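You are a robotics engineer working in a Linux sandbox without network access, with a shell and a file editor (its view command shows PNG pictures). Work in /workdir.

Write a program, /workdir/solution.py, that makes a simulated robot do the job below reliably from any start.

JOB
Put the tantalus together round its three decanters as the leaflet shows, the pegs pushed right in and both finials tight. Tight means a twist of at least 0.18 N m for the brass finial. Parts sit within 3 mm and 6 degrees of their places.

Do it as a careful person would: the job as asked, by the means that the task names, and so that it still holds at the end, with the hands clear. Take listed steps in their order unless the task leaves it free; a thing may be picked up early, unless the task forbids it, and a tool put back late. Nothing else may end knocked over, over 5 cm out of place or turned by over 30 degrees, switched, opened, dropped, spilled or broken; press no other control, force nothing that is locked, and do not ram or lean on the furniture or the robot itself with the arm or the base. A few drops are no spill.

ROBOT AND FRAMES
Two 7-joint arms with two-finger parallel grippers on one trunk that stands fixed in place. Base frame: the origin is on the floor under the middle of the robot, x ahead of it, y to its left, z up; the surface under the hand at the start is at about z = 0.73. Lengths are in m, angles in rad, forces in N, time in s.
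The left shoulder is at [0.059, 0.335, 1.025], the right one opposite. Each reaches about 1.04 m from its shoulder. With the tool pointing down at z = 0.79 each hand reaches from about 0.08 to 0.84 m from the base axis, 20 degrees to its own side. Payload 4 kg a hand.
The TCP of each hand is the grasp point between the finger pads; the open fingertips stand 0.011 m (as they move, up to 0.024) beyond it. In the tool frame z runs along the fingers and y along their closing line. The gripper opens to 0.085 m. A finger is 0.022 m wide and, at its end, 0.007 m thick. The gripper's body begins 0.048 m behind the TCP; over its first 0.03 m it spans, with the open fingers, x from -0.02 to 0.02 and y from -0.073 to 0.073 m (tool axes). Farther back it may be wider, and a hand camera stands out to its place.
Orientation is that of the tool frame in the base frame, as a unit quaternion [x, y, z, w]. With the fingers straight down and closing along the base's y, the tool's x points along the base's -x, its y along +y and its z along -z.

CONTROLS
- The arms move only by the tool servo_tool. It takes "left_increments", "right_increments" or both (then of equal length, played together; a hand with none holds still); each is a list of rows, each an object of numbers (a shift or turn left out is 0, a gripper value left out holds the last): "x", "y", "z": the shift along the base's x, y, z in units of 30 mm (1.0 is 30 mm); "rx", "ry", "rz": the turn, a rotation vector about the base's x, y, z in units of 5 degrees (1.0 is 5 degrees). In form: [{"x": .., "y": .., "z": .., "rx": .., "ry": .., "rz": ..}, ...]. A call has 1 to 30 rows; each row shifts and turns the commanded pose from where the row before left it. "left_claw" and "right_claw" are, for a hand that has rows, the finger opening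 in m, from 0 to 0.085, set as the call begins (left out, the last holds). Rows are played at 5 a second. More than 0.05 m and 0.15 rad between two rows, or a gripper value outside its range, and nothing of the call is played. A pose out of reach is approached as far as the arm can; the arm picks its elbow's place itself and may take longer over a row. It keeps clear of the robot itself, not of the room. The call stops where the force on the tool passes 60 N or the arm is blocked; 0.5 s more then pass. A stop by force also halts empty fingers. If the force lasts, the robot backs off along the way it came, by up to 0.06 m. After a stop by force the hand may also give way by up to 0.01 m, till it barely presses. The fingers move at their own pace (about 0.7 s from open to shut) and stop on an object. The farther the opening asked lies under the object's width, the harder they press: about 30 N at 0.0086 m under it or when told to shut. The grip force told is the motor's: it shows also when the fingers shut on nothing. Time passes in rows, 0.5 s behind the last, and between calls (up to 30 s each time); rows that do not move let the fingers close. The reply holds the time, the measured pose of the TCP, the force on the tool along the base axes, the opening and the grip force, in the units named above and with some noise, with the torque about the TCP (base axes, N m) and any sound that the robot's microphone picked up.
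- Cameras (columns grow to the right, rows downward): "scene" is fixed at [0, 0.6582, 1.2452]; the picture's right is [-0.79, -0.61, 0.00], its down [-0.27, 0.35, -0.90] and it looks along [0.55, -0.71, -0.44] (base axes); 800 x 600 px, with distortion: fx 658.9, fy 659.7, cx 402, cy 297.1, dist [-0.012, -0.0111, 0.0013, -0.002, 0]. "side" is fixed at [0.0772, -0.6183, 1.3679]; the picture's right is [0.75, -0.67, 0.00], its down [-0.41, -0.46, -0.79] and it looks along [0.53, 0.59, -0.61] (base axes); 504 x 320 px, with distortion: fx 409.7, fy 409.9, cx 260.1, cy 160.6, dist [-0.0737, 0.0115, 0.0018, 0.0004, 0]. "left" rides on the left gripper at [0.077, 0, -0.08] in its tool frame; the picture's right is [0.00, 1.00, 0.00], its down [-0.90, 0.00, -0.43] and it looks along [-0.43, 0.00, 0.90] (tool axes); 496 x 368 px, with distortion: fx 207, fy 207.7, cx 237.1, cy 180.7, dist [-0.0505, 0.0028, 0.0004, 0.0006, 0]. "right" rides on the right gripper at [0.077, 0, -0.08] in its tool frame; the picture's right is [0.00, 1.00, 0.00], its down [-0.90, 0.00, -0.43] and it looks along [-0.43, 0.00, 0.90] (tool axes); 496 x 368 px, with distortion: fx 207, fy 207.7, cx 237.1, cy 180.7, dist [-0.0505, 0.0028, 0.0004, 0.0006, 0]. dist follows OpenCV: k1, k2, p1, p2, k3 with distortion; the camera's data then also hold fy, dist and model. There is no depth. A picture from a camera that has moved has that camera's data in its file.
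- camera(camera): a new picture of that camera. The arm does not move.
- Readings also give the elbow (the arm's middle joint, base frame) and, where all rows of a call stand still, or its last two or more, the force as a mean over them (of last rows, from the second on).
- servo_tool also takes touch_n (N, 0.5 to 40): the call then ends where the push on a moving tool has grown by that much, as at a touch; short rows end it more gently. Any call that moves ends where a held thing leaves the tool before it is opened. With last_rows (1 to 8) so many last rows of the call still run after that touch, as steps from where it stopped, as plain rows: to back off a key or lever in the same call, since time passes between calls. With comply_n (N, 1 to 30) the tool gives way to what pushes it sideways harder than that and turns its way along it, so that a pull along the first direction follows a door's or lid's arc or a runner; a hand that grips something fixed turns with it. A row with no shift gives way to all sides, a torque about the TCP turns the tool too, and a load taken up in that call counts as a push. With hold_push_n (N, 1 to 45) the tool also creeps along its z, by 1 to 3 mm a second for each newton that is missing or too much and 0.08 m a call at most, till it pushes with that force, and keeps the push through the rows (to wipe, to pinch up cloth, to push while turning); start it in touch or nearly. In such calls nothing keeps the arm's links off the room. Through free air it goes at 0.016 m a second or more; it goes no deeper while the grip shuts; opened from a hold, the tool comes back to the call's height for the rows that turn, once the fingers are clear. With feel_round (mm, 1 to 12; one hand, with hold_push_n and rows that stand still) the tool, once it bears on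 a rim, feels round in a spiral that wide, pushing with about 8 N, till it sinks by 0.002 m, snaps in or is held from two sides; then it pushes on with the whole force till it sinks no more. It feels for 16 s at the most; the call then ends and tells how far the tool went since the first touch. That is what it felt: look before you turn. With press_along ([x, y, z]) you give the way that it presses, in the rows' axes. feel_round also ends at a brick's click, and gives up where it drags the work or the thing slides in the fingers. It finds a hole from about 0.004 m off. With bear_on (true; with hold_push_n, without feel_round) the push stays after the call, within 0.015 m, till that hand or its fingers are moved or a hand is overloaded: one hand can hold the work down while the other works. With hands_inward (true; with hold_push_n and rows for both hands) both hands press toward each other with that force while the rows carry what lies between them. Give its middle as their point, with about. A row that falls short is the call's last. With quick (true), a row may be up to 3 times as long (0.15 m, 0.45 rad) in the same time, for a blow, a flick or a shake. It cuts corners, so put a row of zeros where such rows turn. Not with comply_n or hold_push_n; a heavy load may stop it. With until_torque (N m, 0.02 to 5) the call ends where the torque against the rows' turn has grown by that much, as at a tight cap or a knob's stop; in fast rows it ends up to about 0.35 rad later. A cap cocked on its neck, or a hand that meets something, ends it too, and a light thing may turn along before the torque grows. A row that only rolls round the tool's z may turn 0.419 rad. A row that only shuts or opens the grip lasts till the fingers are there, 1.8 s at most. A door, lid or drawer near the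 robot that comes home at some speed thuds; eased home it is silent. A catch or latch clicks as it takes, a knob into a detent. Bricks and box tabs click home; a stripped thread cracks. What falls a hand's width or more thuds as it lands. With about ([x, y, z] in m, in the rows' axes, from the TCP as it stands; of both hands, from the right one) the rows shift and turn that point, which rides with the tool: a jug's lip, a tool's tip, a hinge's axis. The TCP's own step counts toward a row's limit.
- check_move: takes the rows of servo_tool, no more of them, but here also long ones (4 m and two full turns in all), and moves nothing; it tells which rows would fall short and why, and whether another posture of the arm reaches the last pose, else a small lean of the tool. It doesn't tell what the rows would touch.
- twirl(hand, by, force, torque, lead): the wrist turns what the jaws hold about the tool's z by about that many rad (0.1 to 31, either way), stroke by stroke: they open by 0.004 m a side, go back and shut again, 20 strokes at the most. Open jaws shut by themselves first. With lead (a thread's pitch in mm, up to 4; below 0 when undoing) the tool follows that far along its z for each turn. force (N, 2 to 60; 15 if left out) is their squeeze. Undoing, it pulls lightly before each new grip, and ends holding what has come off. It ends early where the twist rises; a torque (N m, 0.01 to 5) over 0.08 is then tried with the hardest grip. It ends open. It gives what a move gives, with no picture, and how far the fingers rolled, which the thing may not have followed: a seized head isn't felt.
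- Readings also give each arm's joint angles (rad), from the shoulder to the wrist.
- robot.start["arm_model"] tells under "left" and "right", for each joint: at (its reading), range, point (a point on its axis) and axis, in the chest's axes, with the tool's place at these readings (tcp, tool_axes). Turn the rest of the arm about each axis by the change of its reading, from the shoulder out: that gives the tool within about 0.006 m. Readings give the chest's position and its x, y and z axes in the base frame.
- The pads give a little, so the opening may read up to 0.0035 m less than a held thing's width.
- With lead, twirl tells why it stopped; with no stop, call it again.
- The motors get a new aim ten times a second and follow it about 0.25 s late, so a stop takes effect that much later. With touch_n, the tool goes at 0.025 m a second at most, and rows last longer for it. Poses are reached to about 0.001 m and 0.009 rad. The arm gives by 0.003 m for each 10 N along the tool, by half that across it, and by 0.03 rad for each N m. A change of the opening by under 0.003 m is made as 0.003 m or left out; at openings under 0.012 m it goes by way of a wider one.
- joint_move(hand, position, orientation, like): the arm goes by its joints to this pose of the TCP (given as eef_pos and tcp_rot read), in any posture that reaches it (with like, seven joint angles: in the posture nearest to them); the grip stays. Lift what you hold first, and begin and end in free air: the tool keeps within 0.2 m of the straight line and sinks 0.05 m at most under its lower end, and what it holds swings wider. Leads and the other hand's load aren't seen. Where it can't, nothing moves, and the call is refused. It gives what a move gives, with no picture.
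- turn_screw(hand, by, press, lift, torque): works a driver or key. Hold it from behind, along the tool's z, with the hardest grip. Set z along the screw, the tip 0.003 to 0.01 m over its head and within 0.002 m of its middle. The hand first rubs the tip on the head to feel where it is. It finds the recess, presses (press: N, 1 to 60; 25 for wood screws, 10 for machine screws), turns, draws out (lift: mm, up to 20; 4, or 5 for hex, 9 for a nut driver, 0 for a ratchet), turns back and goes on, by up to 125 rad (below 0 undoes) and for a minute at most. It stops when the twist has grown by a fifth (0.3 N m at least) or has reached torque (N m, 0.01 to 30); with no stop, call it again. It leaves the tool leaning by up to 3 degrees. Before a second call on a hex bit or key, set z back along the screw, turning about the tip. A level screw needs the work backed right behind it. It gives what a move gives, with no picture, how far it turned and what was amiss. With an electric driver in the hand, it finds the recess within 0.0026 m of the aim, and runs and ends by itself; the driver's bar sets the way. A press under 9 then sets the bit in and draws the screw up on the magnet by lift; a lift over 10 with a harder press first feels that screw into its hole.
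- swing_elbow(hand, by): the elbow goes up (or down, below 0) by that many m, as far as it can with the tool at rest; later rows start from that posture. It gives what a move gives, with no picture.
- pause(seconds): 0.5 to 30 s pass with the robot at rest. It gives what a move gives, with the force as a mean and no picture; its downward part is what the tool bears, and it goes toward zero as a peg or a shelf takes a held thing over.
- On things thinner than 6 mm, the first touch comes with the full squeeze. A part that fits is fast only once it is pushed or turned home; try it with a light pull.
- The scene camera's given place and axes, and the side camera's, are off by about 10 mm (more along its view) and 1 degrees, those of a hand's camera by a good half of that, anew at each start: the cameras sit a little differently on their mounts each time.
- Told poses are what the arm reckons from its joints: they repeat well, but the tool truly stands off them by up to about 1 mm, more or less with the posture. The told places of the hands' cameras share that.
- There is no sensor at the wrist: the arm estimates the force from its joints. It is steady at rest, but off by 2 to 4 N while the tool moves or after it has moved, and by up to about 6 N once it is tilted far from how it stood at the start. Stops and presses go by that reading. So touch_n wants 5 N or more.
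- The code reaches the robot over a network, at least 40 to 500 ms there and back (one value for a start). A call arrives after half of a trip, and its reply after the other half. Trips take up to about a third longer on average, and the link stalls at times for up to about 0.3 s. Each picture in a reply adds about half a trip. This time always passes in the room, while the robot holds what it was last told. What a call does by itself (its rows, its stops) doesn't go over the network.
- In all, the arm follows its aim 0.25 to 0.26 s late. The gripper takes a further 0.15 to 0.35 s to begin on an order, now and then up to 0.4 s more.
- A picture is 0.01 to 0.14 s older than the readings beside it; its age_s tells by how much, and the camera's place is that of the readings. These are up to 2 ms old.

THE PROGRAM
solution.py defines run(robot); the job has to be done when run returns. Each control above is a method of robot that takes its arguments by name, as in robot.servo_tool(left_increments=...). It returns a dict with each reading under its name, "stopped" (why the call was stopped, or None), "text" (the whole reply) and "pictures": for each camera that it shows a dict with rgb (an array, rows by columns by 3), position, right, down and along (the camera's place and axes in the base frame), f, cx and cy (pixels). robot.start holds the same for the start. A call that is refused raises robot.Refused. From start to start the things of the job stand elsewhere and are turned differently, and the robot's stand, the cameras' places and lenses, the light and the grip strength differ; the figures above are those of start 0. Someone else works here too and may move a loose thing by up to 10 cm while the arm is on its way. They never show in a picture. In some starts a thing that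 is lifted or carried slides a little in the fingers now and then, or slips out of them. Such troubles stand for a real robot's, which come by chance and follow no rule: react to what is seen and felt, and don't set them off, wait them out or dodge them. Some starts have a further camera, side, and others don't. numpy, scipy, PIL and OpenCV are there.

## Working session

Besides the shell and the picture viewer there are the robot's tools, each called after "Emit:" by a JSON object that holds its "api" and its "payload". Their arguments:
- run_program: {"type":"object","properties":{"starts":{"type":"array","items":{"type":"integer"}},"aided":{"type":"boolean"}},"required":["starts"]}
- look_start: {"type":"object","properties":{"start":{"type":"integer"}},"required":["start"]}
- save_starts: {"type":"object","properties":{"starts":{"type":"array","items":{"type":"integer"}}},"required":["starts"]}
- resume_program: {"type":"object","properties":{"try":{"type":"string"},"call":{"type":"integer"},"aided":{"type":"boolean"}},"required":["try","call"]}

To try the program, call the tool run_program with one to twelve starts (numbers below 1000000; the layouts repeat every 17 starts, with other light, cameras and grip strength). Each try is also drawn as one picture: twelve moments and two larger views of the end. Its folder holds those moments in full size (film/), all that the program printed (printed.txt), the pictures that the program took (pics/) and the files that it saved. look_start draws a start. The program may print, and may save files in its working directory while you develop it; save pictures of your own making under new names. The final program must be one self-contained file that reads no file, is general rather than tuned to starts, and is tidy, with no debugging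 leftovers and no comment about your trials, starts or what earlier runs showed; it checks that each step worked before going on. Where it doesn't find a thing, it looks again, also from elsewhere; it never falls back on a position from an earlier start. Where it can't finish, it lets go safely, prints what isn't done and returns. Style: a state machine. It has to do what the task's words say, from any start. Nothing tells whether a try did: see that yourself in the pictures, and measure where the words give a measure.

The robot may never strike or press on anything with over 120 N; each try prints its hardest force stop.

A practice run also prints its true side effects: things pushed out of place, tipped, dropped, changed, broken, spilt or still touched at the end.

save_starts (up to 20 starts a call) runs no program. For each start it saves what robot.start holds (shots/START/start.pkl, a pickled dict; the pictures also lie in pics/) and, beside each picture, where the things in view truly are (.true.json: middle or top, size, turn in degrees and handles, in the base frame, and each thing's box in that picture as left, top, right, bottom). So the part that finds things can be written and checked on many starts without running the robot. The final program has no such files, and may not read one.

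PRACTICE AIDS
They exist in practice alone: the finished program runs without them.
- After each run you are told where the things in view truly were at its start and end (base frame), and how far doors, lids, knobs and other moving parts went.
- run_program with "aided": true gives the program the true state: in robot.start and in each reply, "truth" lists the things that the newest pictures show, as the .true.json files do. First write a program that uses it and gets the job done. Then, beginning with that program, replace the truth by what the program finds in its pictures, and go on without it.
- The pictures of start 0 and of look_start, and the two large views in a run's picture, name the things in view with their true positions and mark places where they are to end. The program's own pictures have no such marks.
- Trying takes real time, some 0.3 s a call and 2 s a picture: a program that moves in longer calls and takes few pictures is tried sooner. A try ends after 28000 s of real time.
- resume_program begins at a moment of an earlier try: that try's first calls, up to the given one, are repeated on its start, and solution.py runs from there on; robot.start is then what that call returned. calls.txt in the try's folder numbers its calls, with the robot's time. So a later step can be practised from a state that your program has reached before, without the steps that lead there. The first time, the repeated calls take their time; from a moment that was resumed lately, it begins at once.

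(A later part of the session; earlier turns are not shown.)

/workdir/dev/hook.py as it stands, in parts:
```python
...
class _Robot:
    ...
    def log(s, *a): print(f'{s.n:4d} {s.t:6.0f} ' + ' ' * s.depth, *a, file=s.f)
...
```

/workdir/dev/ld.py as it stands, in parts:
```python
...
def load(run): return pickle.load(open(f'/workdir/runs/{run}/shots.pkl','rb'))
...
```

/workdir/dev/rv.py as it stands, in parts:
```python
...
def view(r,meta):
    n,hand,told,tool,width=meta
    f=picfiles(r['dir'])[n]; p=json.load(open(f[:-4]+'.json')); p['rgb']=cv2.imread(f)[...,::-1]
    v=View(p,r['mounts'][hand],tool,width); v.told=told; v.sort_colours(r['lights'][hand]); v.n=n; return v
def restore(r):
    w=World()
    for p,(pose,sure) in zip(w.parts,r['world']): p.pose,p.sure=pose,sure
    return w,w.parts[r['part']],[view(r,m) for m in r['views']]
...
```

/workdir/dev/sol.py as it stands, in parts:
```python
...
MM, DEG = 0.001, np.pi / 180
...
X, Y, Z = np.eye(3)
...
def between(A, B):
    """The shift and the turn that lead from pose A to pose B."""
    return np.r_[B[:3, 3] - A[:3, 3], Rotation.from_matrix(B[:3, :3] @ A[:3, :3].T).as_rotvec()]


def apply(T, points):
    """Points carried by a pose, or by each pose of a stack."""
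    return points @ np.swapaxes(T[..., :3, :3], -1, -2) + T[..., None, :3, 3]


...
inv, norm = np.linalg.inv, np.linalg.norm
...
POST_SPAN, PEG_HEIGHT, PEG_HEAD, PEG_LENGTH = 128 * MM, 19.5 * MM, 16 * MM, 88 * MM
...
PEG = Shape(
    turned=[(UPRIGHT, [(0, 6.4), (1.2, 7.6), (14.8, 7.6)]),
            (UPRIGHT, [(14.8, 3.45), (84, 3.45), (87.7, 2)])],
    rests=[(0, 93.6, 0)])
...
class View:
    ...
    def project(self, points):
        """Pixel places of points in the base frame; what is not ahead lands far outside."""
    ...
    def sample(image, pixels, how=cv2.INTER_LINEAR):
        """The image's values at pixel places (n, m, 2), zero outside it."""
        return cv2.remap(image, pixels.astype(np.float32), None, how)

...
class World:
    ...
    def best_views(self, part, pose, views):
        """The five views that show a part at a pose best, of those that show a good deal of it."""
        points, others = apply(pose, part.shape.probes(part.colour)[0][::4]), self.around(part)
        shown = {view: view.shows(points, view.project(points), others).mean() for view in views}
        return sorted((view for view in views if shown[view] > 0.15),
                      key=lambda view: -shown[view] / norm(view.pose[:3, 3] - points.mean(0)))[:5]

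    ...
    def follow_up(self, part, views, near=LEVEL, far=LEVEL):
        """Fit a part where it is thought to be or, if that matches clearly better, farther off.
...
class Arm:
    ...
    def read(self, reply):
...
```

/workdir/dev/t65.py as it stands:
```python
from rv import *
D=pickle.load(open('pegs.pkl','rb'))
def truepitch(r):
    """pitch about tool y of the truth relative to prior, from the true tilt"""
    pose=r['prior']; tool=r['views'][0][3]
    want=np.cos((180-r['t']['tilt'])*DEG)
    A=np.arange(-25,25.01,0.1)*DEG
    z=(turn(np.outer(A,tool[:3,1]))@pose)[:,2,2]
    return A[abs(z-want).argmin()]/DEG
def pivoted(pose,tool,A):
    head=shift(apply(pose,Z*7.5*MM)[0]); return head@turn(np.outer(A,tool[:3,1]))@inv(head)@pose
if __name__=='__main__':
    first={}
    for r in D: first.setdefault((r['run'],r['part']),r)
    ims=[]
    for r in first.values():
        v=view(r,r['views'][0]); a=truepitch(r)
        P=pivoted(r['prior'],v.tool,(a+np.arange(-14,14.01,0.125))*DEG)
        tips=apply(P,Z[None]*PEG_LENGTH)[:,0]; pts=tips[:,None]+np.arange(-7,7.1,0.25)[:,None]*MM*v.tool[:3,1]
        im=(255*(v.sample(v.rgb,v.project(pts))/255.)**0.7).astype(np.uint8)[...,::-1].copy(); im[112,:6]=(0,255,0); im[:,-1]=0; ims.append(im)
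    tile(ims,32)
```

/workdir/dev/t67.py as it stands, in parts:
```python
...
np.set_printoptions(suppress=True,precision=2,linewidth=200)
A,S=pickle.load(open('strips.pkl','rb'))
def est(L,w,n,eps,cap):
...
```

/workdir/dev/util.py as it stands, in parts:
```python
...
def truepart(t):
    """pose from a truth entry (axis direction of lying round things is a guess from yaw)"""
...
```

View /workdir/view/a.png

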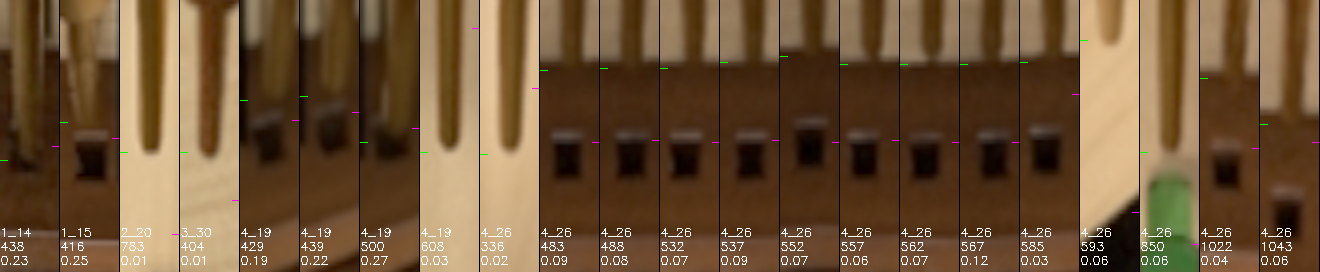

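```bash
cd /workdir/dev; cat > t66.py <<'E'
from t65 import *
A=np.arange(20,-16,-0.25); S=[]; C=np.arange(-9.5,9.6,0.5)
for r in D:
    v=view(r,r['views'][0])
    if v.tool[:3,0]@r['prior'][:3,2]>0: continue
    P=pivoted(r['pose'],v.tool,A*DEG)
    pts=apply(P,Z[None]*PEG_LENGTH)+np.outer(C*MM,v.tool[:3,1])
    L=v.sample(v.light,v.project(pts))
    Pt=pivoted(r['prior'],v.tool,[truepitch(r)*DEG])[0]; tip=r['t']['centre']+Pt[:3,2]*43.8*MM
    a=A[norm(v.project(pts[:,19])-v.project(tip[None]),axis=1).argmin()]
    side=(np.array(r['t']['centre'])-apply(r['pose'],PEG.middle)[0])@v.tool[:3,1]/MM
    S.append((r['run'],r['n'],a,L,side))
pickle.dump((A,S),open('strips.pkl','wb'))
E
python3 t66.py; cat > t68.py <<'E'
import pickle,numpy as np,cv2,itertools
np.set_printoptions(suppress=True,precision=2,linewidth=200)
A,S=pickle.load(open('strips.pkl','rb'))
def est(L,w=(-.35,1,-.5),n=14,eps=0.003,cap=0.3,mode=0):
    shaft=np.log(cv2.blur(L,(9,1))[:,11:-11]+eps); out=np.log(cv2.blur(L,(3,1))+eps)
    f=lambda l: np.maximum(l@w,-0.3*l[...,2]-0.35).clip(0)
    e=[np.minimum(f(shaft-out[:,1:-21]),f(shaft-out[:,21:-1])),f(shaft-(out[:,1:-21]+out[:,21:-1])/2)][mode]
    e=np.tanh(e/cap).astype(np.float32)
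    step=cv2.filter2D(e,-1,np.repeat((1,-1),n)[:,None]/n)[n:-n]
    i,j=np.unravel_index(step.argmax(),step.shape)
    return A[i+n]+2,(j-8)*0.5,step.max()
if __name__=='__main__':
  res=[]
  for k in itertools.product(((-.35,1,-.5),(-.2,1,-.6),(-.5,1,-.5),(-.2,1,-.4),(0,1,-.7),(-.2,1,-.8)),(12,20),(0.0015,0.003),(0.25,0.5),(0,1)):
    E=np.array([np.array(est(L,*k))-(a,s,0) for *_,a,L,s in S]); m=np.median(E[:,0])
    res.append(((abs(E[:,0]-m)>1.6).sum(),str(k),m,str(np.percentile(abs(E[:,0]-m),(50,80,90,95))),str(np.percentile(abs(E[:,1]),(50,90,98))),str(np.percentile(E[:,2],(2,10,50)))))
  for r in sorted(res)[:10]: print(*r)
E
python3 t68.py
```

```text
1 ((-0.2, 1, -0.6), 20, 0.0015, 0.25, 0) 0.25 [0.5  0.75 1.   1.  ] [0.57 1.38 1.9 ] [0.76 0.84 0.93]
1 ((-0.2, 1, -0.8), 20, 0.003, 0.5, 1) 0.25 [0.5  0.75 1.   1.25] [0.54 1.31 1.8 ] [0.52 0.59 0.72]
1 ((-0.35, 1, -0.5), 20, 0.0015, 0.25, 0) 0.25 [0.5  0.75 1.   1.  ] [0.57 1.49 1.93] [0.72 0.82 0.91]
2 ((-0.2, 1, -0.8), 12, 0.003, 0.25, 0) 0.25 [0.5  0.75 1.   1.  ] [0.56 1.51 1.93] [0.64 0.76 0.87]
2 ((-0.2, 1, -0.8), 20, 0.003, 0.25, 0) 0.25 [0.5  0.75 1.   1.  ] [0.57 1.34 1.87] [0.74 0.8  0.9 ]
3 ((-0.2, 1, -0.6), 12, 0.003, 0.25, 0) 0.25 [0.5  0.75 1.   1.25] [0.58 1.55 2.35] [0.58 0.75 0.88]
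3 ((-0.2, 1, -0.6), 20, 0.0015, 0.5, 0) 0.5 [0.5  0.75 1.   1.25] [0.54 1.31 1.81] [0.56 0.62 0.74]
3 ((-0.2, 1, -0.8), 12, 0.003, 0.5, 0) 0.5 [0.5  0.75 1.   1.25] [0.55 1.38 1.87] [0.43 0.51 0.65]
3 ((-0.2, 1, -0.8), 20, 0.003, 0.25, 1) 0.0 [0.38 0.75 1.   1.25] [0.58 1.29 1.82] [0.74 0.81 0.91]
3 ((-0.2, 1, -0.8), 20, 0.003, 0.5, 0) 0.5 [0.5  0.75 1.   1.25] [0.58 1.3  1.88] [0.5  0.56 0.7 ]
```

```bash
cd /workdir/dev; cat > t69.py <<'E'
from t68 import *
from collections import Counter
D=pickle.load(open('pegs.pkl','rb')); T={(r['run'],r['n']):r['t']['tilt'] for r in D}
E=np.array([est(L,(-.2,1,-.6),20,0.0015,0.25,0) for run,n,a,L,s in S if T[run,n]==90])
print(sorted(Counter(E[:,0].tolist()).items())); print(sorted(Counter(E[:,1].tolist()).items()))
for run,n,a,L,s in S:
    e=est(L,(-.2,1,-.6),20,0.0015,0.25,0)
    if abs(e[1])>1.2 or abs(e[0]-a-.25)>1.5: print(run,n,a,round(s,1),np.array(e))
E
python3 t69.py; cat > t70.py <<'E'
from t65 import *
# forced plinth fit in the peg views: error at the hole
for r in D:
    w,p,V=restore(r); pl=w.plinth
    T=[t for t in r['truth'] if 'plinth' in t['name']]
    tip=apply(inv(pl.pose)@r['prior'],Z*PEG_LENGTH)[0]
    if not T or abs(tip[1]+0.056)>0.02 or abs(abs(tip[0])-0.128)>0.02: continue
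    if w.best_views(pl,pl.pose,V): continue
    pose,q=w.follow_up(pl,V); tr=truepart(T[0]).pose; h=np.array([np.sign(tip[0])*0.128,-0.0475,0.0195])
    print(r['run'],r['n'],round(q,2),((apply(inv(tr)@pl.pose,h)[0]-h)/MM)[:2].round(1),((apply(inv(tr)@pose,h)[0]-h)/MM)[:2].round(1),(between(tr,pose)[5]/DEG).round(1))
E
python3 t70.py | awk 'NR%2'
```

```text
[(-2.0, 1), (0.0, 4), (0.25, 21), (0.5, 46), (0.75, 20), (1.0, 12), (1.25, 4), (1.5, 3)]
[(-2.0, 1), (-1.5, 3), (-1.0, 9), (-0.5, 17), (0.0, 38), (0.5, 31), (1.0, 11), (1.5, 1)]
021_start15 434 4.5 -0.1 [ 4.   -1.5   0.86]
021_start15 439 4.0 -0.1 [ 4.   -2.    0.88]
021_start15 444 4.0 -0.1 [ 4.25 -2.    0.93]
021_start15 463 3.75 0.5 [ 3.25 -1.5   0.89]
021_start15 468 4.0 -0.4 [ 3.75 -2.    0.89]
022_start14 345 -0.5 -0.7 [ 0.5  -1.5   0.82]
022_start20 707 1.25 -0.0 [ 0.   -1.5   0.87]
022_start20 1173 0.25 0.4 [1.   1.5  0.89]
024_start19 429 7.5 0.8 [7.5  1.5  0.92]
024_start19 434 7.5 1.2 [7.5  1.5  0.95]
024_start19 439 8.0 0.6 [7.25 2.   0.88]
024_start19 449 5.25 1.2 [6.25 1.5  0.95]
024_start19 454 4.25 0.8 [5.25 1.5  0.96]
024_start19 456 5.25 0.3 [5.5  1.5  0.94]
024_start19 473 2.5 0.4 [3.5  1.5  0.95]
024_start19 500 2.25 0.3 [3.75 1.5  0.94]
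024_start19 504 5.0 0.7 [5.75 2.5  0.96]
024_start19 509 3.5 0.5 [4.25 2.   0.95]
024_start26 1043 4.5 -0.5 [13.    2.5   0.79]
024_start31 428 0.5 -0.8 [ 1.5  -2.    0.96]
024_start31 433 0.5 -0.8 [ 1.25 -1.5   0.95]
024_start37 376 0.75 0.9 [ 0.5  -1.5   0.96]
021_start15 285 1.0 [ 0.7 -0.3] [1.5 2.5] 0.0
021_start2 286 0.89 [0.4 0.5] [-0.6 -2.2] 0.3
021_start5 340 0.92 [-0.  -0.4] [-0.6 -0.2] 0.9
022_start15 292 1.0 [-0.   1.9] [0.9 2.2] -0.4
022_start18 296 0.8 [0.2 1.2] [-0.5  1.3] -0.6
022_start18 306 0.94 [0.3 2.2] [-0.5  1.5] -0.5
022_start20 925 0.46 [ 1.3 -0.6] [-7.5 -1.9] 0.4
022_start20 935 0.61 [1.2 0.4] [ 0.3 -1.2] 0.4
022_start23 497 0.86 [-0.4 -1.1] [ 0.3 -0.8] 0.3
022_start25 324 0.85 [ 0.5 -0.1] [0.3 0.8] 0.3
023_start33 292 0.94 [-0.2  1.2] [0.1 0.4] -0.1
023_start40 304 0.92 [-0.2  2. ] [ 0.  -0.7] -0.0
024_start19 357 0.88 [0.4 0.5] [ 2.1 -3.2] 0.5
024_start19 381 0.79 [0.1 5.9] [ 0.9 -1.9] 0.3
024_start19 391 0.82 [0.1 5.9] [ 1.3 -2.1] 0.5
024_start19 411 0.94 [0.7 8. ] [ 1.6 -1.9] 0.7
024_start19 434 0.79 [1.5 9.2] [ 1.4 -2.6] 1.0
024_start19 449 0.85 [ 1.7 12.6] [ 1.2 -2. ] 0.6
024_start19 456 0.78 [ 1.8 11.6] [ 0.6 -0.7] 0.0
024_start19 478 0.79 [ 2.7 12.7] [ 1.5 -1.4] 0.5
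024_start19 500 0.78 [ 3.4 14.8] [ 1.1 -3.1] 0.8
024_start19 509 0.61 [ 3.4 14.8] [ 3.2 -2.9] 1.0
024_start19 667 0.94 [-0.4  2.6] [ 1.1 -1.1] 0.3
024_start21 311 0.77 [-0.3  1.3] [-0.3  2.8] 0.0
024_start22 441 1.0 [-0.3  0.3] [0.4 0.2] 0.2
024_start28 252 1.0 [-0.2  3.2] [-0.5  2.8] -1.2
024_start29 299 1.0 [-0.1  1.7] [0.1 1.9] -0.3
```

```bash
cd /workdir/dev; cat > t71.py <<'E'
import glob,re,numpy as np
for f in sorted(glob.glob('../runs/02[2-4]_*/log.txt')):
    L=open(f).read().split('\n'); out=[]
    for i,l in enumerate(L):
        if 'push 20.0 lim 14' in l:
            g=0; s=[]
            for m in L[i+1:]:
                if '->' in m: end=m.split('gone')[1]; break
                v=[np.array(x.split(),float) for x in re.findall(r'\[(.*?)\]',m)]
                if len(v)<4: continue
                g+=v[0][0]-v[2][0]; s.append(f'{g:.0f}:{-v[1][0]:.0f}')
            if float(end.split()[0])>14: out.append(' '.join(s[:5])+' >'+end)
    if out: print(f[8:19],' | '.join(out))
E
python3 t71.py
```

```text
022_start14 7:2 12:5 15:8 18:9 20:10 > 19.7 8 | 6:-2 11:0 16:3 21:3 20:-2 > 21.2 4
022_start15 6:1 11:2 15:3 19:5 19:0 > 19.3 5 | 6:1 11:4 12:8 12:11 14:14 > 17.8 14
022_start17 7:1 10:4 12:7 12:11 16:12 > 21.3 11 | 6:2 10:7 12:9 12:12 15:13 > 19.9 12
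022_start18 6:0 10:4 13:7 17:6 21:7 > 20.9 7 | 5:1 10:4 13:7 15:10 17:11 > 20.5 10
022_start20 6:3 10:6 12:8 13:12 17:13 > 20.4 11 | 6:-0 11:2 15:7 17:7 20:6 > 19.7 7
022_start23 6:-0 11:1 14:4 18:5 20:6 > 20.2 5 | 6:-1 11:3 14:6 18:6 20:6 > 20.2 8
022_start24 6:0 11:3 13:6 14:9 18:10 > 20.9 10 | 6:2 9:6 12:8 15:10 18:10 > 21.8 9
022_start25 7:0 11:5 12:7 13:10 17:12 > 21.1 12 | 6:1 12:2 15:3 19:6 21:5 > 20.7 3
023_start27 6:-0 10:2 12:5 16:7 21:7 > 20.6 8 | 6:1 12:5 15:6 18:8 20:9 > 19.8 8
023_start30 6:2 10:5 13:8 14:12 16:14 > 20.5 12 | 5:0 10:3 11:7 13:10 16:12 > 19.5 12
023_start33 5:2 11:5 14:6 18:8 21:9 > 20.8 7 | 6:2 12:2 16:5 18:5 19:8 > 21.4 8
023_start40 6:-1 10:3 13:6 16:7 19:6 > 19.0 7 | 7:-0 11:2 13:6 13:8 17:10 > 20.0 11
024_start19 0:17 1:21 1:23 3:22 5:22 > 37.6 4 | 6:2 9:4 11:7 14:9 16:10 > 19.6 9
024_start21 6:-1 11:3 13:4 16:5 21:5 > 21.3 8 | 6:1 11:3 15:6 17:8 22:8 > 21.6 9
024_start22 6:0 12:2 16:6 19:8 19:2 > 19.4 8 | 5:0 9:3 12:6 17:7 20:8 > 20.0 8
024_start26 6:2 10:5 12:8 13:9 16:12 > 20.8 12 | 6:2 11:2 16:5 20:6 19:-0 > 20.2 5
024_start28 7:-1 11:3 13:6 17:7 20:7 > 19.7 8 | 5:-0 10:3 12:7 16:6 21:6 > 20.7 6
024_start29 6:0 11:2 16:4 22:5 21:0 > 21.6 5 | 5:0 10:4 12:7 14:9 16:11 > 21.0 12
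024_start31 5:-1 11:2 12:5 14:8 15:10 > 19.1 11 | 6:1 12:4 15:5 18:6 19:7 > 21.4 6
024_start32 6:1 10:3 12:8 16:6 20:7 > 19.9 6 | 6:1 11:2 13:7 15:8 17:11 > 22.0 10
024_start37 6:1 10:3 11:6 13:8 20:9 > 20.4 8 | 6:1 10:6 13:8 17:9 19:8 > 19.6 8
```

```bash
cd /workdir && wc -l src/*.py && cat src/a_geometry.py
```

```text
   348 src/a_geometry.py
   254 src/b_vision.py
   337 src/c_search.py
   185 src/d_paths.py
   261 src/e_plans.py
   207 src/f_robot.py
   378 src/g_skills.py
   374 src/h_job.py
  2344 total
"""Put the tantalus together round its three decanters.

The hand cameras find the parts by their colours and shapes, a planner picks grips and
clear paths, and a state machine works through the steps of the leaflet.
"""
import copy
import functools
import itertools
from collections import Counter, namedtuple

import cv2
import numpy as np
from scipy.linalg import block_diag
from scipy.spatial.transform import Rotation

MM, DEG = 0.001, np.pi / 180
TABLE = 0.73
X, Y, Z = np.eye(3)
HANDS = ("left", "right")
OUTWARD = {"left": 1, "right": -1}


class Setback(Exception):
    """A step did not go as it should; the message tells how."""


class Blocked(Setback):
    """An arm did not get on."""


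# ---------------------------------------------------------------- frames

def turn(vector):
    """The 4x4 rotation, or stack of them, for a rotation vector."""
    vector = np.asarray(vector, float)
    T = np.tile(np.eye(4), vector.shape[:-1] + (1, 1))
    T.reshape(-1, 4, 4)[:, :3, :3] = Rotation.from_rotvec(vector.reshape(-1, 3)).as_matrix()
    return T


def shift(vector):
    """The 4x4 translation, or stack of them, for a vector."""
    vector = np.asarray(vector, float)
    T = np.tile(np.eye(4), vector.shape[:-1] + (1, 1))
    T[..., :3, 3] = vector
    return T


def moved(T, motion):
    """A pose shifted by motion[:3] and turned by motion[3:] about its own origin."""
    result = turn(motion[3:]) @ T
    result[:3, 3] = T[:3, 3] + motion[:3]
    return result


def between(A, B):
    """The shift and the turn that lead from pose A to pose B."""
    return np.r_[B[:3, 3] - A[:3, 3], Rotation.from_matrix(B[:3, :3] @ A[:3, :3].T).as_rotvec()]


def apply(T, points):
    """Points carried by a pose, or by each pose of a stack."""
    return points @ np.swapaxes(T[..., :3, :3], -1, -2) + T[..., None, :3, 3]


def unit(vector):
    return vector / (np.linalg.norm(vector, axis=-1, keepdims=True) + 1e-12)


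def grid(*axes):
    return np.stack(np.meshgrid(*axes, indexing="ij"), -1).reshape(-1, len(axes))


inv, norm = np.linalg.inv, np.linalg.norm
UPRIGHT, DOWN = np.eye(4), turn(Y * np.pi)


# ---------------------------------------------------------------- shapes
# An edge sample is a point, its tangent and the normals of the two faces that meet there.
# A solid is a box (centre, half sizes) whose upright corners are rounded by a radius.

def line(a, b, face, other, pitch=6 * MM):
    count = int(np.clip(norm(b - a) / pitch, 2, 24))
    along = np.linspace(0, 1, 2 * count + 1)[1::2, None]
    return np.c_[a + along * (b - a), np.tile(np.r_[unit(b - a), face, other], (count, 1))]


def block_edges(centre, half):
    edges = []
    for i, a, b in itertools.product(range(3), (1, -1), (1, -1)):
        along, one, two = np.roll(np.eye(3), -i, 0) * [[0.92], [a], [b]]
        middle = centre + half * (one + two)
        edges.append(line(middle - half * along, middle + half * along, one, two))
    return np.vstack(edges)


def rounded(edges, radii, eye):
    """Edge samples moved to where they show to an eye once the edges are rounded."""
    out = edges[:, 6:9] + edges[:, 9:12]
    axes = edges[:, :3] - radii * out
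    grazing = unit(np.cross(edges[:, 3:6], eye - axes))
    side = (grazing * out).sum(1, keepdims=True)
    normals = np.where(abs(side) > 1, grazing * np.sign(side), unit(out))
    return np.c_[axes + radii * normals, edges[:, 3:]]


def window(centre, u, v):
    """The rim of a rectangle of half sides u and v in a face whose normal is u x v."""
    centre, u, v = (np.array(a, float) * MM for a in (centre, u, v))
    face = unit(np.cross(u, v))
    return np.vstack([line(centre + a - 0.85 * b, centre + a + 0.85 * b, face, face)
                      for a, b in ((u, v), (-u, v), (v, u), (-v, u))])


def ring(centre, radius, face=Z):
    """A level circle that shows from the side of the given face."""
    angles = np.linspace(0, 2 * np.pi, int(np.clip(radius * 1.2, 10, 24)), endpoint=False)
    out = np.c_[np.cos(angles), np.sin(angles), 0 * angles]
    faces = np.tile(face, (len(out), 2))
    return np.c_[(np.array(centre) + radius * out) * MM, np.cross(Z, out), faces]


def carried(T, edges):
    turned = edges.reshape(-1, 4, 3) @ T[:3, :3].T
    turned[:, 0] += T[:3, 3]
    return turned.reshape(-1, 12)


def hoops(T, heights, radii, count):
    """Points on circles round the z axis of a pose."""
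    angles = np.linspace(0, 2 * np.pi, count, endpoint=False)
    return apply(T, np.vstack([np.c_[r * np.cos(angles), r * np.sin(angles), z + 0 * angles]
                               for z, r in zip(heights, radii)]))


def outline(clouds, eye):
    """The common outline, as seen from eye, of convex bodies that are given by their points."""
    ahead = unit(np.vstack(clouds).mean(0) - eye)
    across = unit(np.cross(ahead, (0.36, 0.48, 0.8)))
    sheet = np.c_[across, np.cross(ahead, across)]
    pieces, walls = [], []
    for points in clouds:
        flat = (points - eye) @ sheet / ((points - eye) @ ahead)[:, None]
        hull = cv2.convexHull((flat * 1000).astype(np.float32), returnPoints=False)[:, 0]
        corners, middle = points[np.r_[hull, hull[0]]], points.mean(0)
        steps = np.diff(corners, axis=0)
        out = unit(np.cross(steps, corners[1:] - eye))
        out *= np.sign(out @ (eye - middle))[:, None]
        seen = np.r_[0, np.cumsum(norm(np.diff(unit(corners - eye), axis=0), axis=1))]
        count = int(np.clip(seen[-1] * norm(middle - eye) / (3 * MM), 20, 60))
        at = np.linspace(0, seen[-1], count, endpoint=False)
        k = np.searchsorted(seen, at, "right") - 1
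        P = corners[k] + steps[k] * ((at - seen[k]) / (seen[k + 1] - seen[k]))[:, None]
        back = unit(eye - P)
        pieces.append(np.c_[P, np.cross(back, out[k]), unit(out[k] + back), unit(out[k] - back)])
        walls.append(out)
    for i, j in itertools.permutations(range(len(clouds)), 2):
        pieces[i] = pieces[i][((pieces[i][:, :3] - eye) @ walls[j].T).max(1) > 0.3 * MM]
    return np.vstack(pieces)


def solid_distance(points, solids):
    """Signed distances from points (..., 3) to solids (n, 7) in the same frame."""
    q = np.abs(points[..., None, :] - solids[:, :3]) - solids[:, 3:6]
    qx, qy = q[..., 0] + solids[:, 6], q[..., 1] + solids[:, 6]
    side = (np.hypot(np.maximum(qx, 0), np.maximum(qy, 0))
            + np.minimum(np.maximum(qx, qy), 0) - solids[:, 6])
    end = q[..., 2]
    return np.hypot(np.maximum(side, 0), np.maximum(end, 0)) + np.minimum(np.maximum(side, end), 0)


class Shape:
    """A part's form in mm: blocks (centre, size), convex turned pieces and marks on faces.

    holes (x, y, radius, height of the floor) are sunk into the first block, and the edges
    of the last are rounded by fillet. rests lists how the part can lie on a level top,
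    as turns from upright: first the usual way, then one that will do for a stop.
    """

    def __init__(self, blocks=(), turned=(), marks=(), holes=(), fillet=0, rests=((0, 0, 0),)):
        self.round, self.holes = not blocks, np.reshape(holes, (-1, 4)) * MM
        marks = [*marks, *(ring((x, y, blocks[0][1][2]), radius) for x, y, radius, _ in holes)]
        self.blocks = [(np.array(c) * MM, np.array(size) * MM / 2) for c, size in blocks]
        self.turned = [(T, np.array(profile) * MM) for T, profile in turned]
        self.clouds = [hoops(T, *profile.T, 48) for T, profile in self.turned]
        edges = [np.zeros((0, 12)), *marks, *(block_edges(*block) for block in self.blocks)]
        self.fixed_edges = np.vstack(edges)
        self.fillets = np.zeros((len(self.fixed_edges), 1))
        self.fillets[-len(edges[-1]):] = fillet * MM
        solids = [np.r_[centre, half, 0] for centre, half in self.blocks]
        for T, profile in self.turned:
            for (z0, r0), (z1, r1) in zip(profile, profile[1:]):
                slices = max(1, round(abs(r1 - r0) / (4 * MM)))
                for at in (np.arange(slices) + 0.5) / slices:
                    r = r0 + at * (r1 - r0)
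                    half = np.abs(T[:3, :3] @ (r, r, (z1 - z0) / slices / 2))
                    centre = T[:3, 3] + T[:3, 2] * (z0 + at * (z1 - z0))
                    solids.append(np.r_[centre, half, r * round(abs(T[2, 2]))])
        self.solids = np.array(solids)
        self.low = (self.solids[:, :3] - self.solids[:, 3:6]).min(0)
        self.high = (self.solids[:, :3] + self.solids[:, 3:6]).max(0)
        self.middle, self.half = (self.low + self.high) / 2, (self.high - self.low) / 2
        self.skin = self.skin_points()
        self.spins = turn(np.outer(np.arange(0, 360, 15 if self.round else 180) * DEG, Z))
        self.rests = [turn(np.array(vector) * DEG) for vector in rests]
        for T in self.rests:
            T[:3, 3] = -T[:3, :3] @ self.middle
            T[2, 3] -= apply(T, self.skin)[:, 2].min()

    def skin_points(self):
        points = [block_edges(*block)[::2, :3] for block in self.blocks]
        points += [centre + half * grid(*[(-1, 1)] * 3) for centre, half in self.blocks]
        for T, profile in self.turned:
            heights = np.union1d(profile[:, 0], np.arange(*profile[[0, -1], 0], 20 * MM))
            points.append(hoops(T, heights, np.interp(heights, *profile.T), 8))
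        return np.vstack(points)

    def distance(self, points):
        gap = solid_distance(points, self.solids).min(-1)
        for x, y, radius, floor in self.holes:
            inside = radius - np.hypot(points[..., 0] - x, points[..., 1] - y)
            gap = np.maximum(gap, np.minimum(inside, points[..., 2] - floor))
        return gap

    @functools.cache
    def probes(self, colour):
        """Points that show the part's colour, and points close by that should not."""
        points = np.random.default_rng(0).uniform(self.low - 0.015, self.high + 0.015, (20000, 3))
        gap = self.distance(points)
        for x, y, radius, _ in self.holes:
            gap[norm(points[:, :2] - (x, y), axis=1) < radius] = 9 * MM
        inside = points[gap < -min(3 * MM, self.half.min() / 4)]
        around = points[abs(gap - 9 * MM) < 4 * MM]
        if colour == "seam":
            inside = self.fixed_edges[self.fixed_edges[:, 2] > self.high[2] - MM, :3]
            around = np.vstack([inside * (0.6, 0.3, 1), inside * (1.5, 1.25, 1)])
        if colour == "paper":
            inside = grid([0], np.linspace(-0.2, 0.2, 41), (0.008, 0.018, 0.04))
            around = np.vstack([inside[::3] - (0.012, 0, 0.012), grid([0], (-0.22, 0.22), [0.01] * 10)])
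        return inside[:160], around[:200]

    def like(self, pose, model):
        """A pose spun about the part's axis, as far as that changes nothing, to be like another."""
        R = pose[:3, :3].T @ model[:3, :3]
        angle = np.arctan2(R[1, 0] - R[0, 1], R[0, 0] + R[1, 1])
        return pose @ turn(Z * (angle if self.round else np.pi * round(angle / np.pi)))

    def spheres(self, frame=UPRIGHT):
        """The skin as spheres of no size, in a frame that is given in the part's own."""
        return np.c_[apply(inv(frame), self.skin), np.zeros(len(self.skin))]

    def edges(self, eye):
        """The edge samples for an eye at the given place in the part's frame."""
        edges = rounded(self.fixed_edges, self.fillets, eye)
        return np.vstack([edges, outline(self.clouds, eye)]) if self.clouds else edges


PLINTH_TOP, PLINTH_FRONT, POCKET_FLOOR, POCKET_PITCH = 34 * MM, 47.5 * MM, 20 * MM, 72 * MM
POST_SPAN, PEG_HEIGHT, PEG_HEAD, PEG_LENGTH = 128 * MM, 19.5 * MM, 16 * MM, 88 * MM
TENON, POST_TOP, STUD_TOP, BAR_THICK = 27 * MM, 186 * MM, 211 * MM, 13.5 * MM
NECK_TOP, PLUG = 134 * MM, 17 * MM

PLINTH = Shape(
    blocks=[((0, 0, 16.85), (303.6, 94.7, 33.7))],
    holes=[(x, 0, 30.5, 20) for x in (-72, 0, 72)],
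    marks=[*(window((x, 0, 33.7), (9.9, 0, 0), (0, 18.9, 0)) for x in (-128, 128)),
           *(window((x, -47.4, 19.5), (3.9, 0, 0), (0, 0, 3.9)) for x in (-128, 128)),
           window((0, -47.4, 17.5), (45, 0, 0), (0, 0, 8))])
POST = Shape(
    blocks=[((0, 0, 13.7), (17.6, 36.2, 26.6)), ((0, 0, 106.5), (26, 46, 159))],
    turned=[(UPRIGHT, [(186, 2.9), (210.5, 2.9)])],
    marks=[window((0, y, 12.5), (3.9, 0, 0), (0, 0, -3.9 * np.sign(y))) for y in (-18, 18)],
    fillet=2.8, rests=[(90, 0, 0), (0, 90, 0)])
BAR = Shape(
    blocks=[((0, 0, 6.75), (292, 37.5, 13.5))],
    turned=[(shift(Z * 49.7 * MM) @ turn(Y * np.pi / 2), [(-34, 5.8), (34, 5.8)]),
            *((shift(X * x * MM), [(13.5, 5.8), (40, 5.8)]) for x in (-45, 45))],
    holes=[(x, 0, 4, -4) for x in (-128, 128)],
    rests=[(0, 0, 0), (90, 0, 0), (109, 0, 0)])
PEG = Shape(
    turned=[(UPRIGHT, [(0, 6.4), (1.2, 7.6), (14.8, 7.6)]),
            (UPRIGHT, [(14.8, 3.45), (84, 3.45), (87.7, 2)])],
    rests=[(0, 93.6, 0)])
DECANTER = Shape(
    turned=[(UPRIGHT, [(0, 28), (3, 28.8), (83, 28.8), (107, 14.4)]),
            (UPRIGHT, [(107, 14.4), (134, 14.4)])],
    marks=[ring((0, 0, 134), 10.5)],
    rests=[(0, 0, 0), (0, 90, 0)])
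STOPPER = Shape(
    turned=[(UPRIGHT, [(0, 7.8), (18, 9.1)]), (UPRIGHT, [(18, 12.5), (21, 12.5)]),
            (UPRIGHT, [(22, 5), (32, 14.5), (43.5, 14.5), (52, 7.8)])],
    rests=[(0, 0, 0), (0, 80, 0), (0, 115, 0), (0, 180, 0)])
FINIAL = Shape(
    turned=[(UPRIGHT, [(0, 7), (6.2, 7)]), (UPRIGHT, [(6.2, 13), (16.4, 13), (19, 10.7)]),
            (UPRIGHT, [(19, 8), (26, 3)])],
    marks=[ring((0, 0, 19), 8)],
    rests=[(0, 0, 0), (0, 90, 0), (0, 139, 0), (0, 180, 0)])
PEG_REST = Shape(blocks=[((0, 0, 8.9), (59.4, 99.4, 17.8))],
                 marks=[window((0, y, 17.8), (29.7, 0, 0), (0, 3.5, 0)) for y in (-28, 28)])
RACK = Shape(blocks=[((0, 0, 12.8), (49.5, 169.5, 25.6))],
             holes=[(0, y, 10, 15) for y in (-55, 0, 55)])
LEAFLET = Shape(blocks=[((0, 0, 163), (4, 420, 326))], rests=[(0, 36, 0)])
LAMPS = Shape(blocks=[((520, -870, 470), (330, 360, 340))])
HAND = Shape(
    blocks=[((0, 0, -8), (24, 70, 64)), ((0, 0, -65), (44, 146, 70)), ((70, 0, -125), (60, 90, 90))],
    turned=[(UPRIGHT, [(-360, 50), (-90, 50)])])


class Part:
    """A thing on the table: its pose is in the base frame, None as long as it is not found.

    dropped_in lists the poses that it takes if it falls into the slot that it is bound for.
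    """

    def __init__(self, name, shape, colour=None, pose=None):
        self.name, self.shape, self.colour, self.pose = name, shape, colour, pose
        self.sure, self.slot = False, None
        self.tried, self.snags, self.dropped_in = Counter(), 0, []

    @property
    def centre(self):
        return apply(self.pose, self.shape.middle)[0]


def tip_reach(width):
    """How far the fingertips stand beyond the TCP: they swing forward as the jaws shut."""
    return min(np.sqrt(0.05715 ** 2 - (width / 2 - 0.0049) ** 2) - 0.032, 0.0243)


@functools.lru_cache(64)
def hand_spheres(width):
    """The hand at an opening as spheres (x, y, z, radius) in the tool frame."""
    w, tip = width / MM / 2, tip_reach(width) / MM
    elbow = -63 - 24 * width / 0.085
    finger = [(x, w + 3.6, tip - s, 3.8) for x in (-7.2, 0, 7.2) for s in (3.8, 11, 19, 27, 34)]
    finger += [(x, w + y, tip - s, r) for x in (-6, 6)
               for y, s, r in ((7.5, 24, 5), (10, 33, 7), (15, 42, 8), (24, 51, 9))]
    for at in (0.25, 0.5, 0.75, 1):
        finger += [(x, (w + 25) * (1 - at) + 60 * at, (tip - 51) * (1 - at) + elbow * at, 12)
                   for x in (-5, 5)]
    for at in (0.05, 0.35, 0.65):
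        finger += [(x, (w + 8) * (1 - at) + 13 * at, (tip - 45) * (1 - at) - 77 * at, 7)
                   for x in (-13, 13)]
    side = finger + [(14, 13, -57, 8), (-14, 13, -57, 8), (0, 18, -69, 21), (0, 42, -82, 21),
                     (82, 9, -95, 19), (-41, 9, -94, 17), (-41, 9, -108, 17), (58, 28, -149, 20)]
    body = [(0, 0, -z, 42) for z in (118, 145, 175, 205)] + [(0, 0, -z, 52) for z in (255, 310)]
    body += [(52, 0, -112, 12), (60, 0, -149, 20)]
    return np.array(side + [(x, -y, z, r) for x, y, z, r in side] + body) * MM
```

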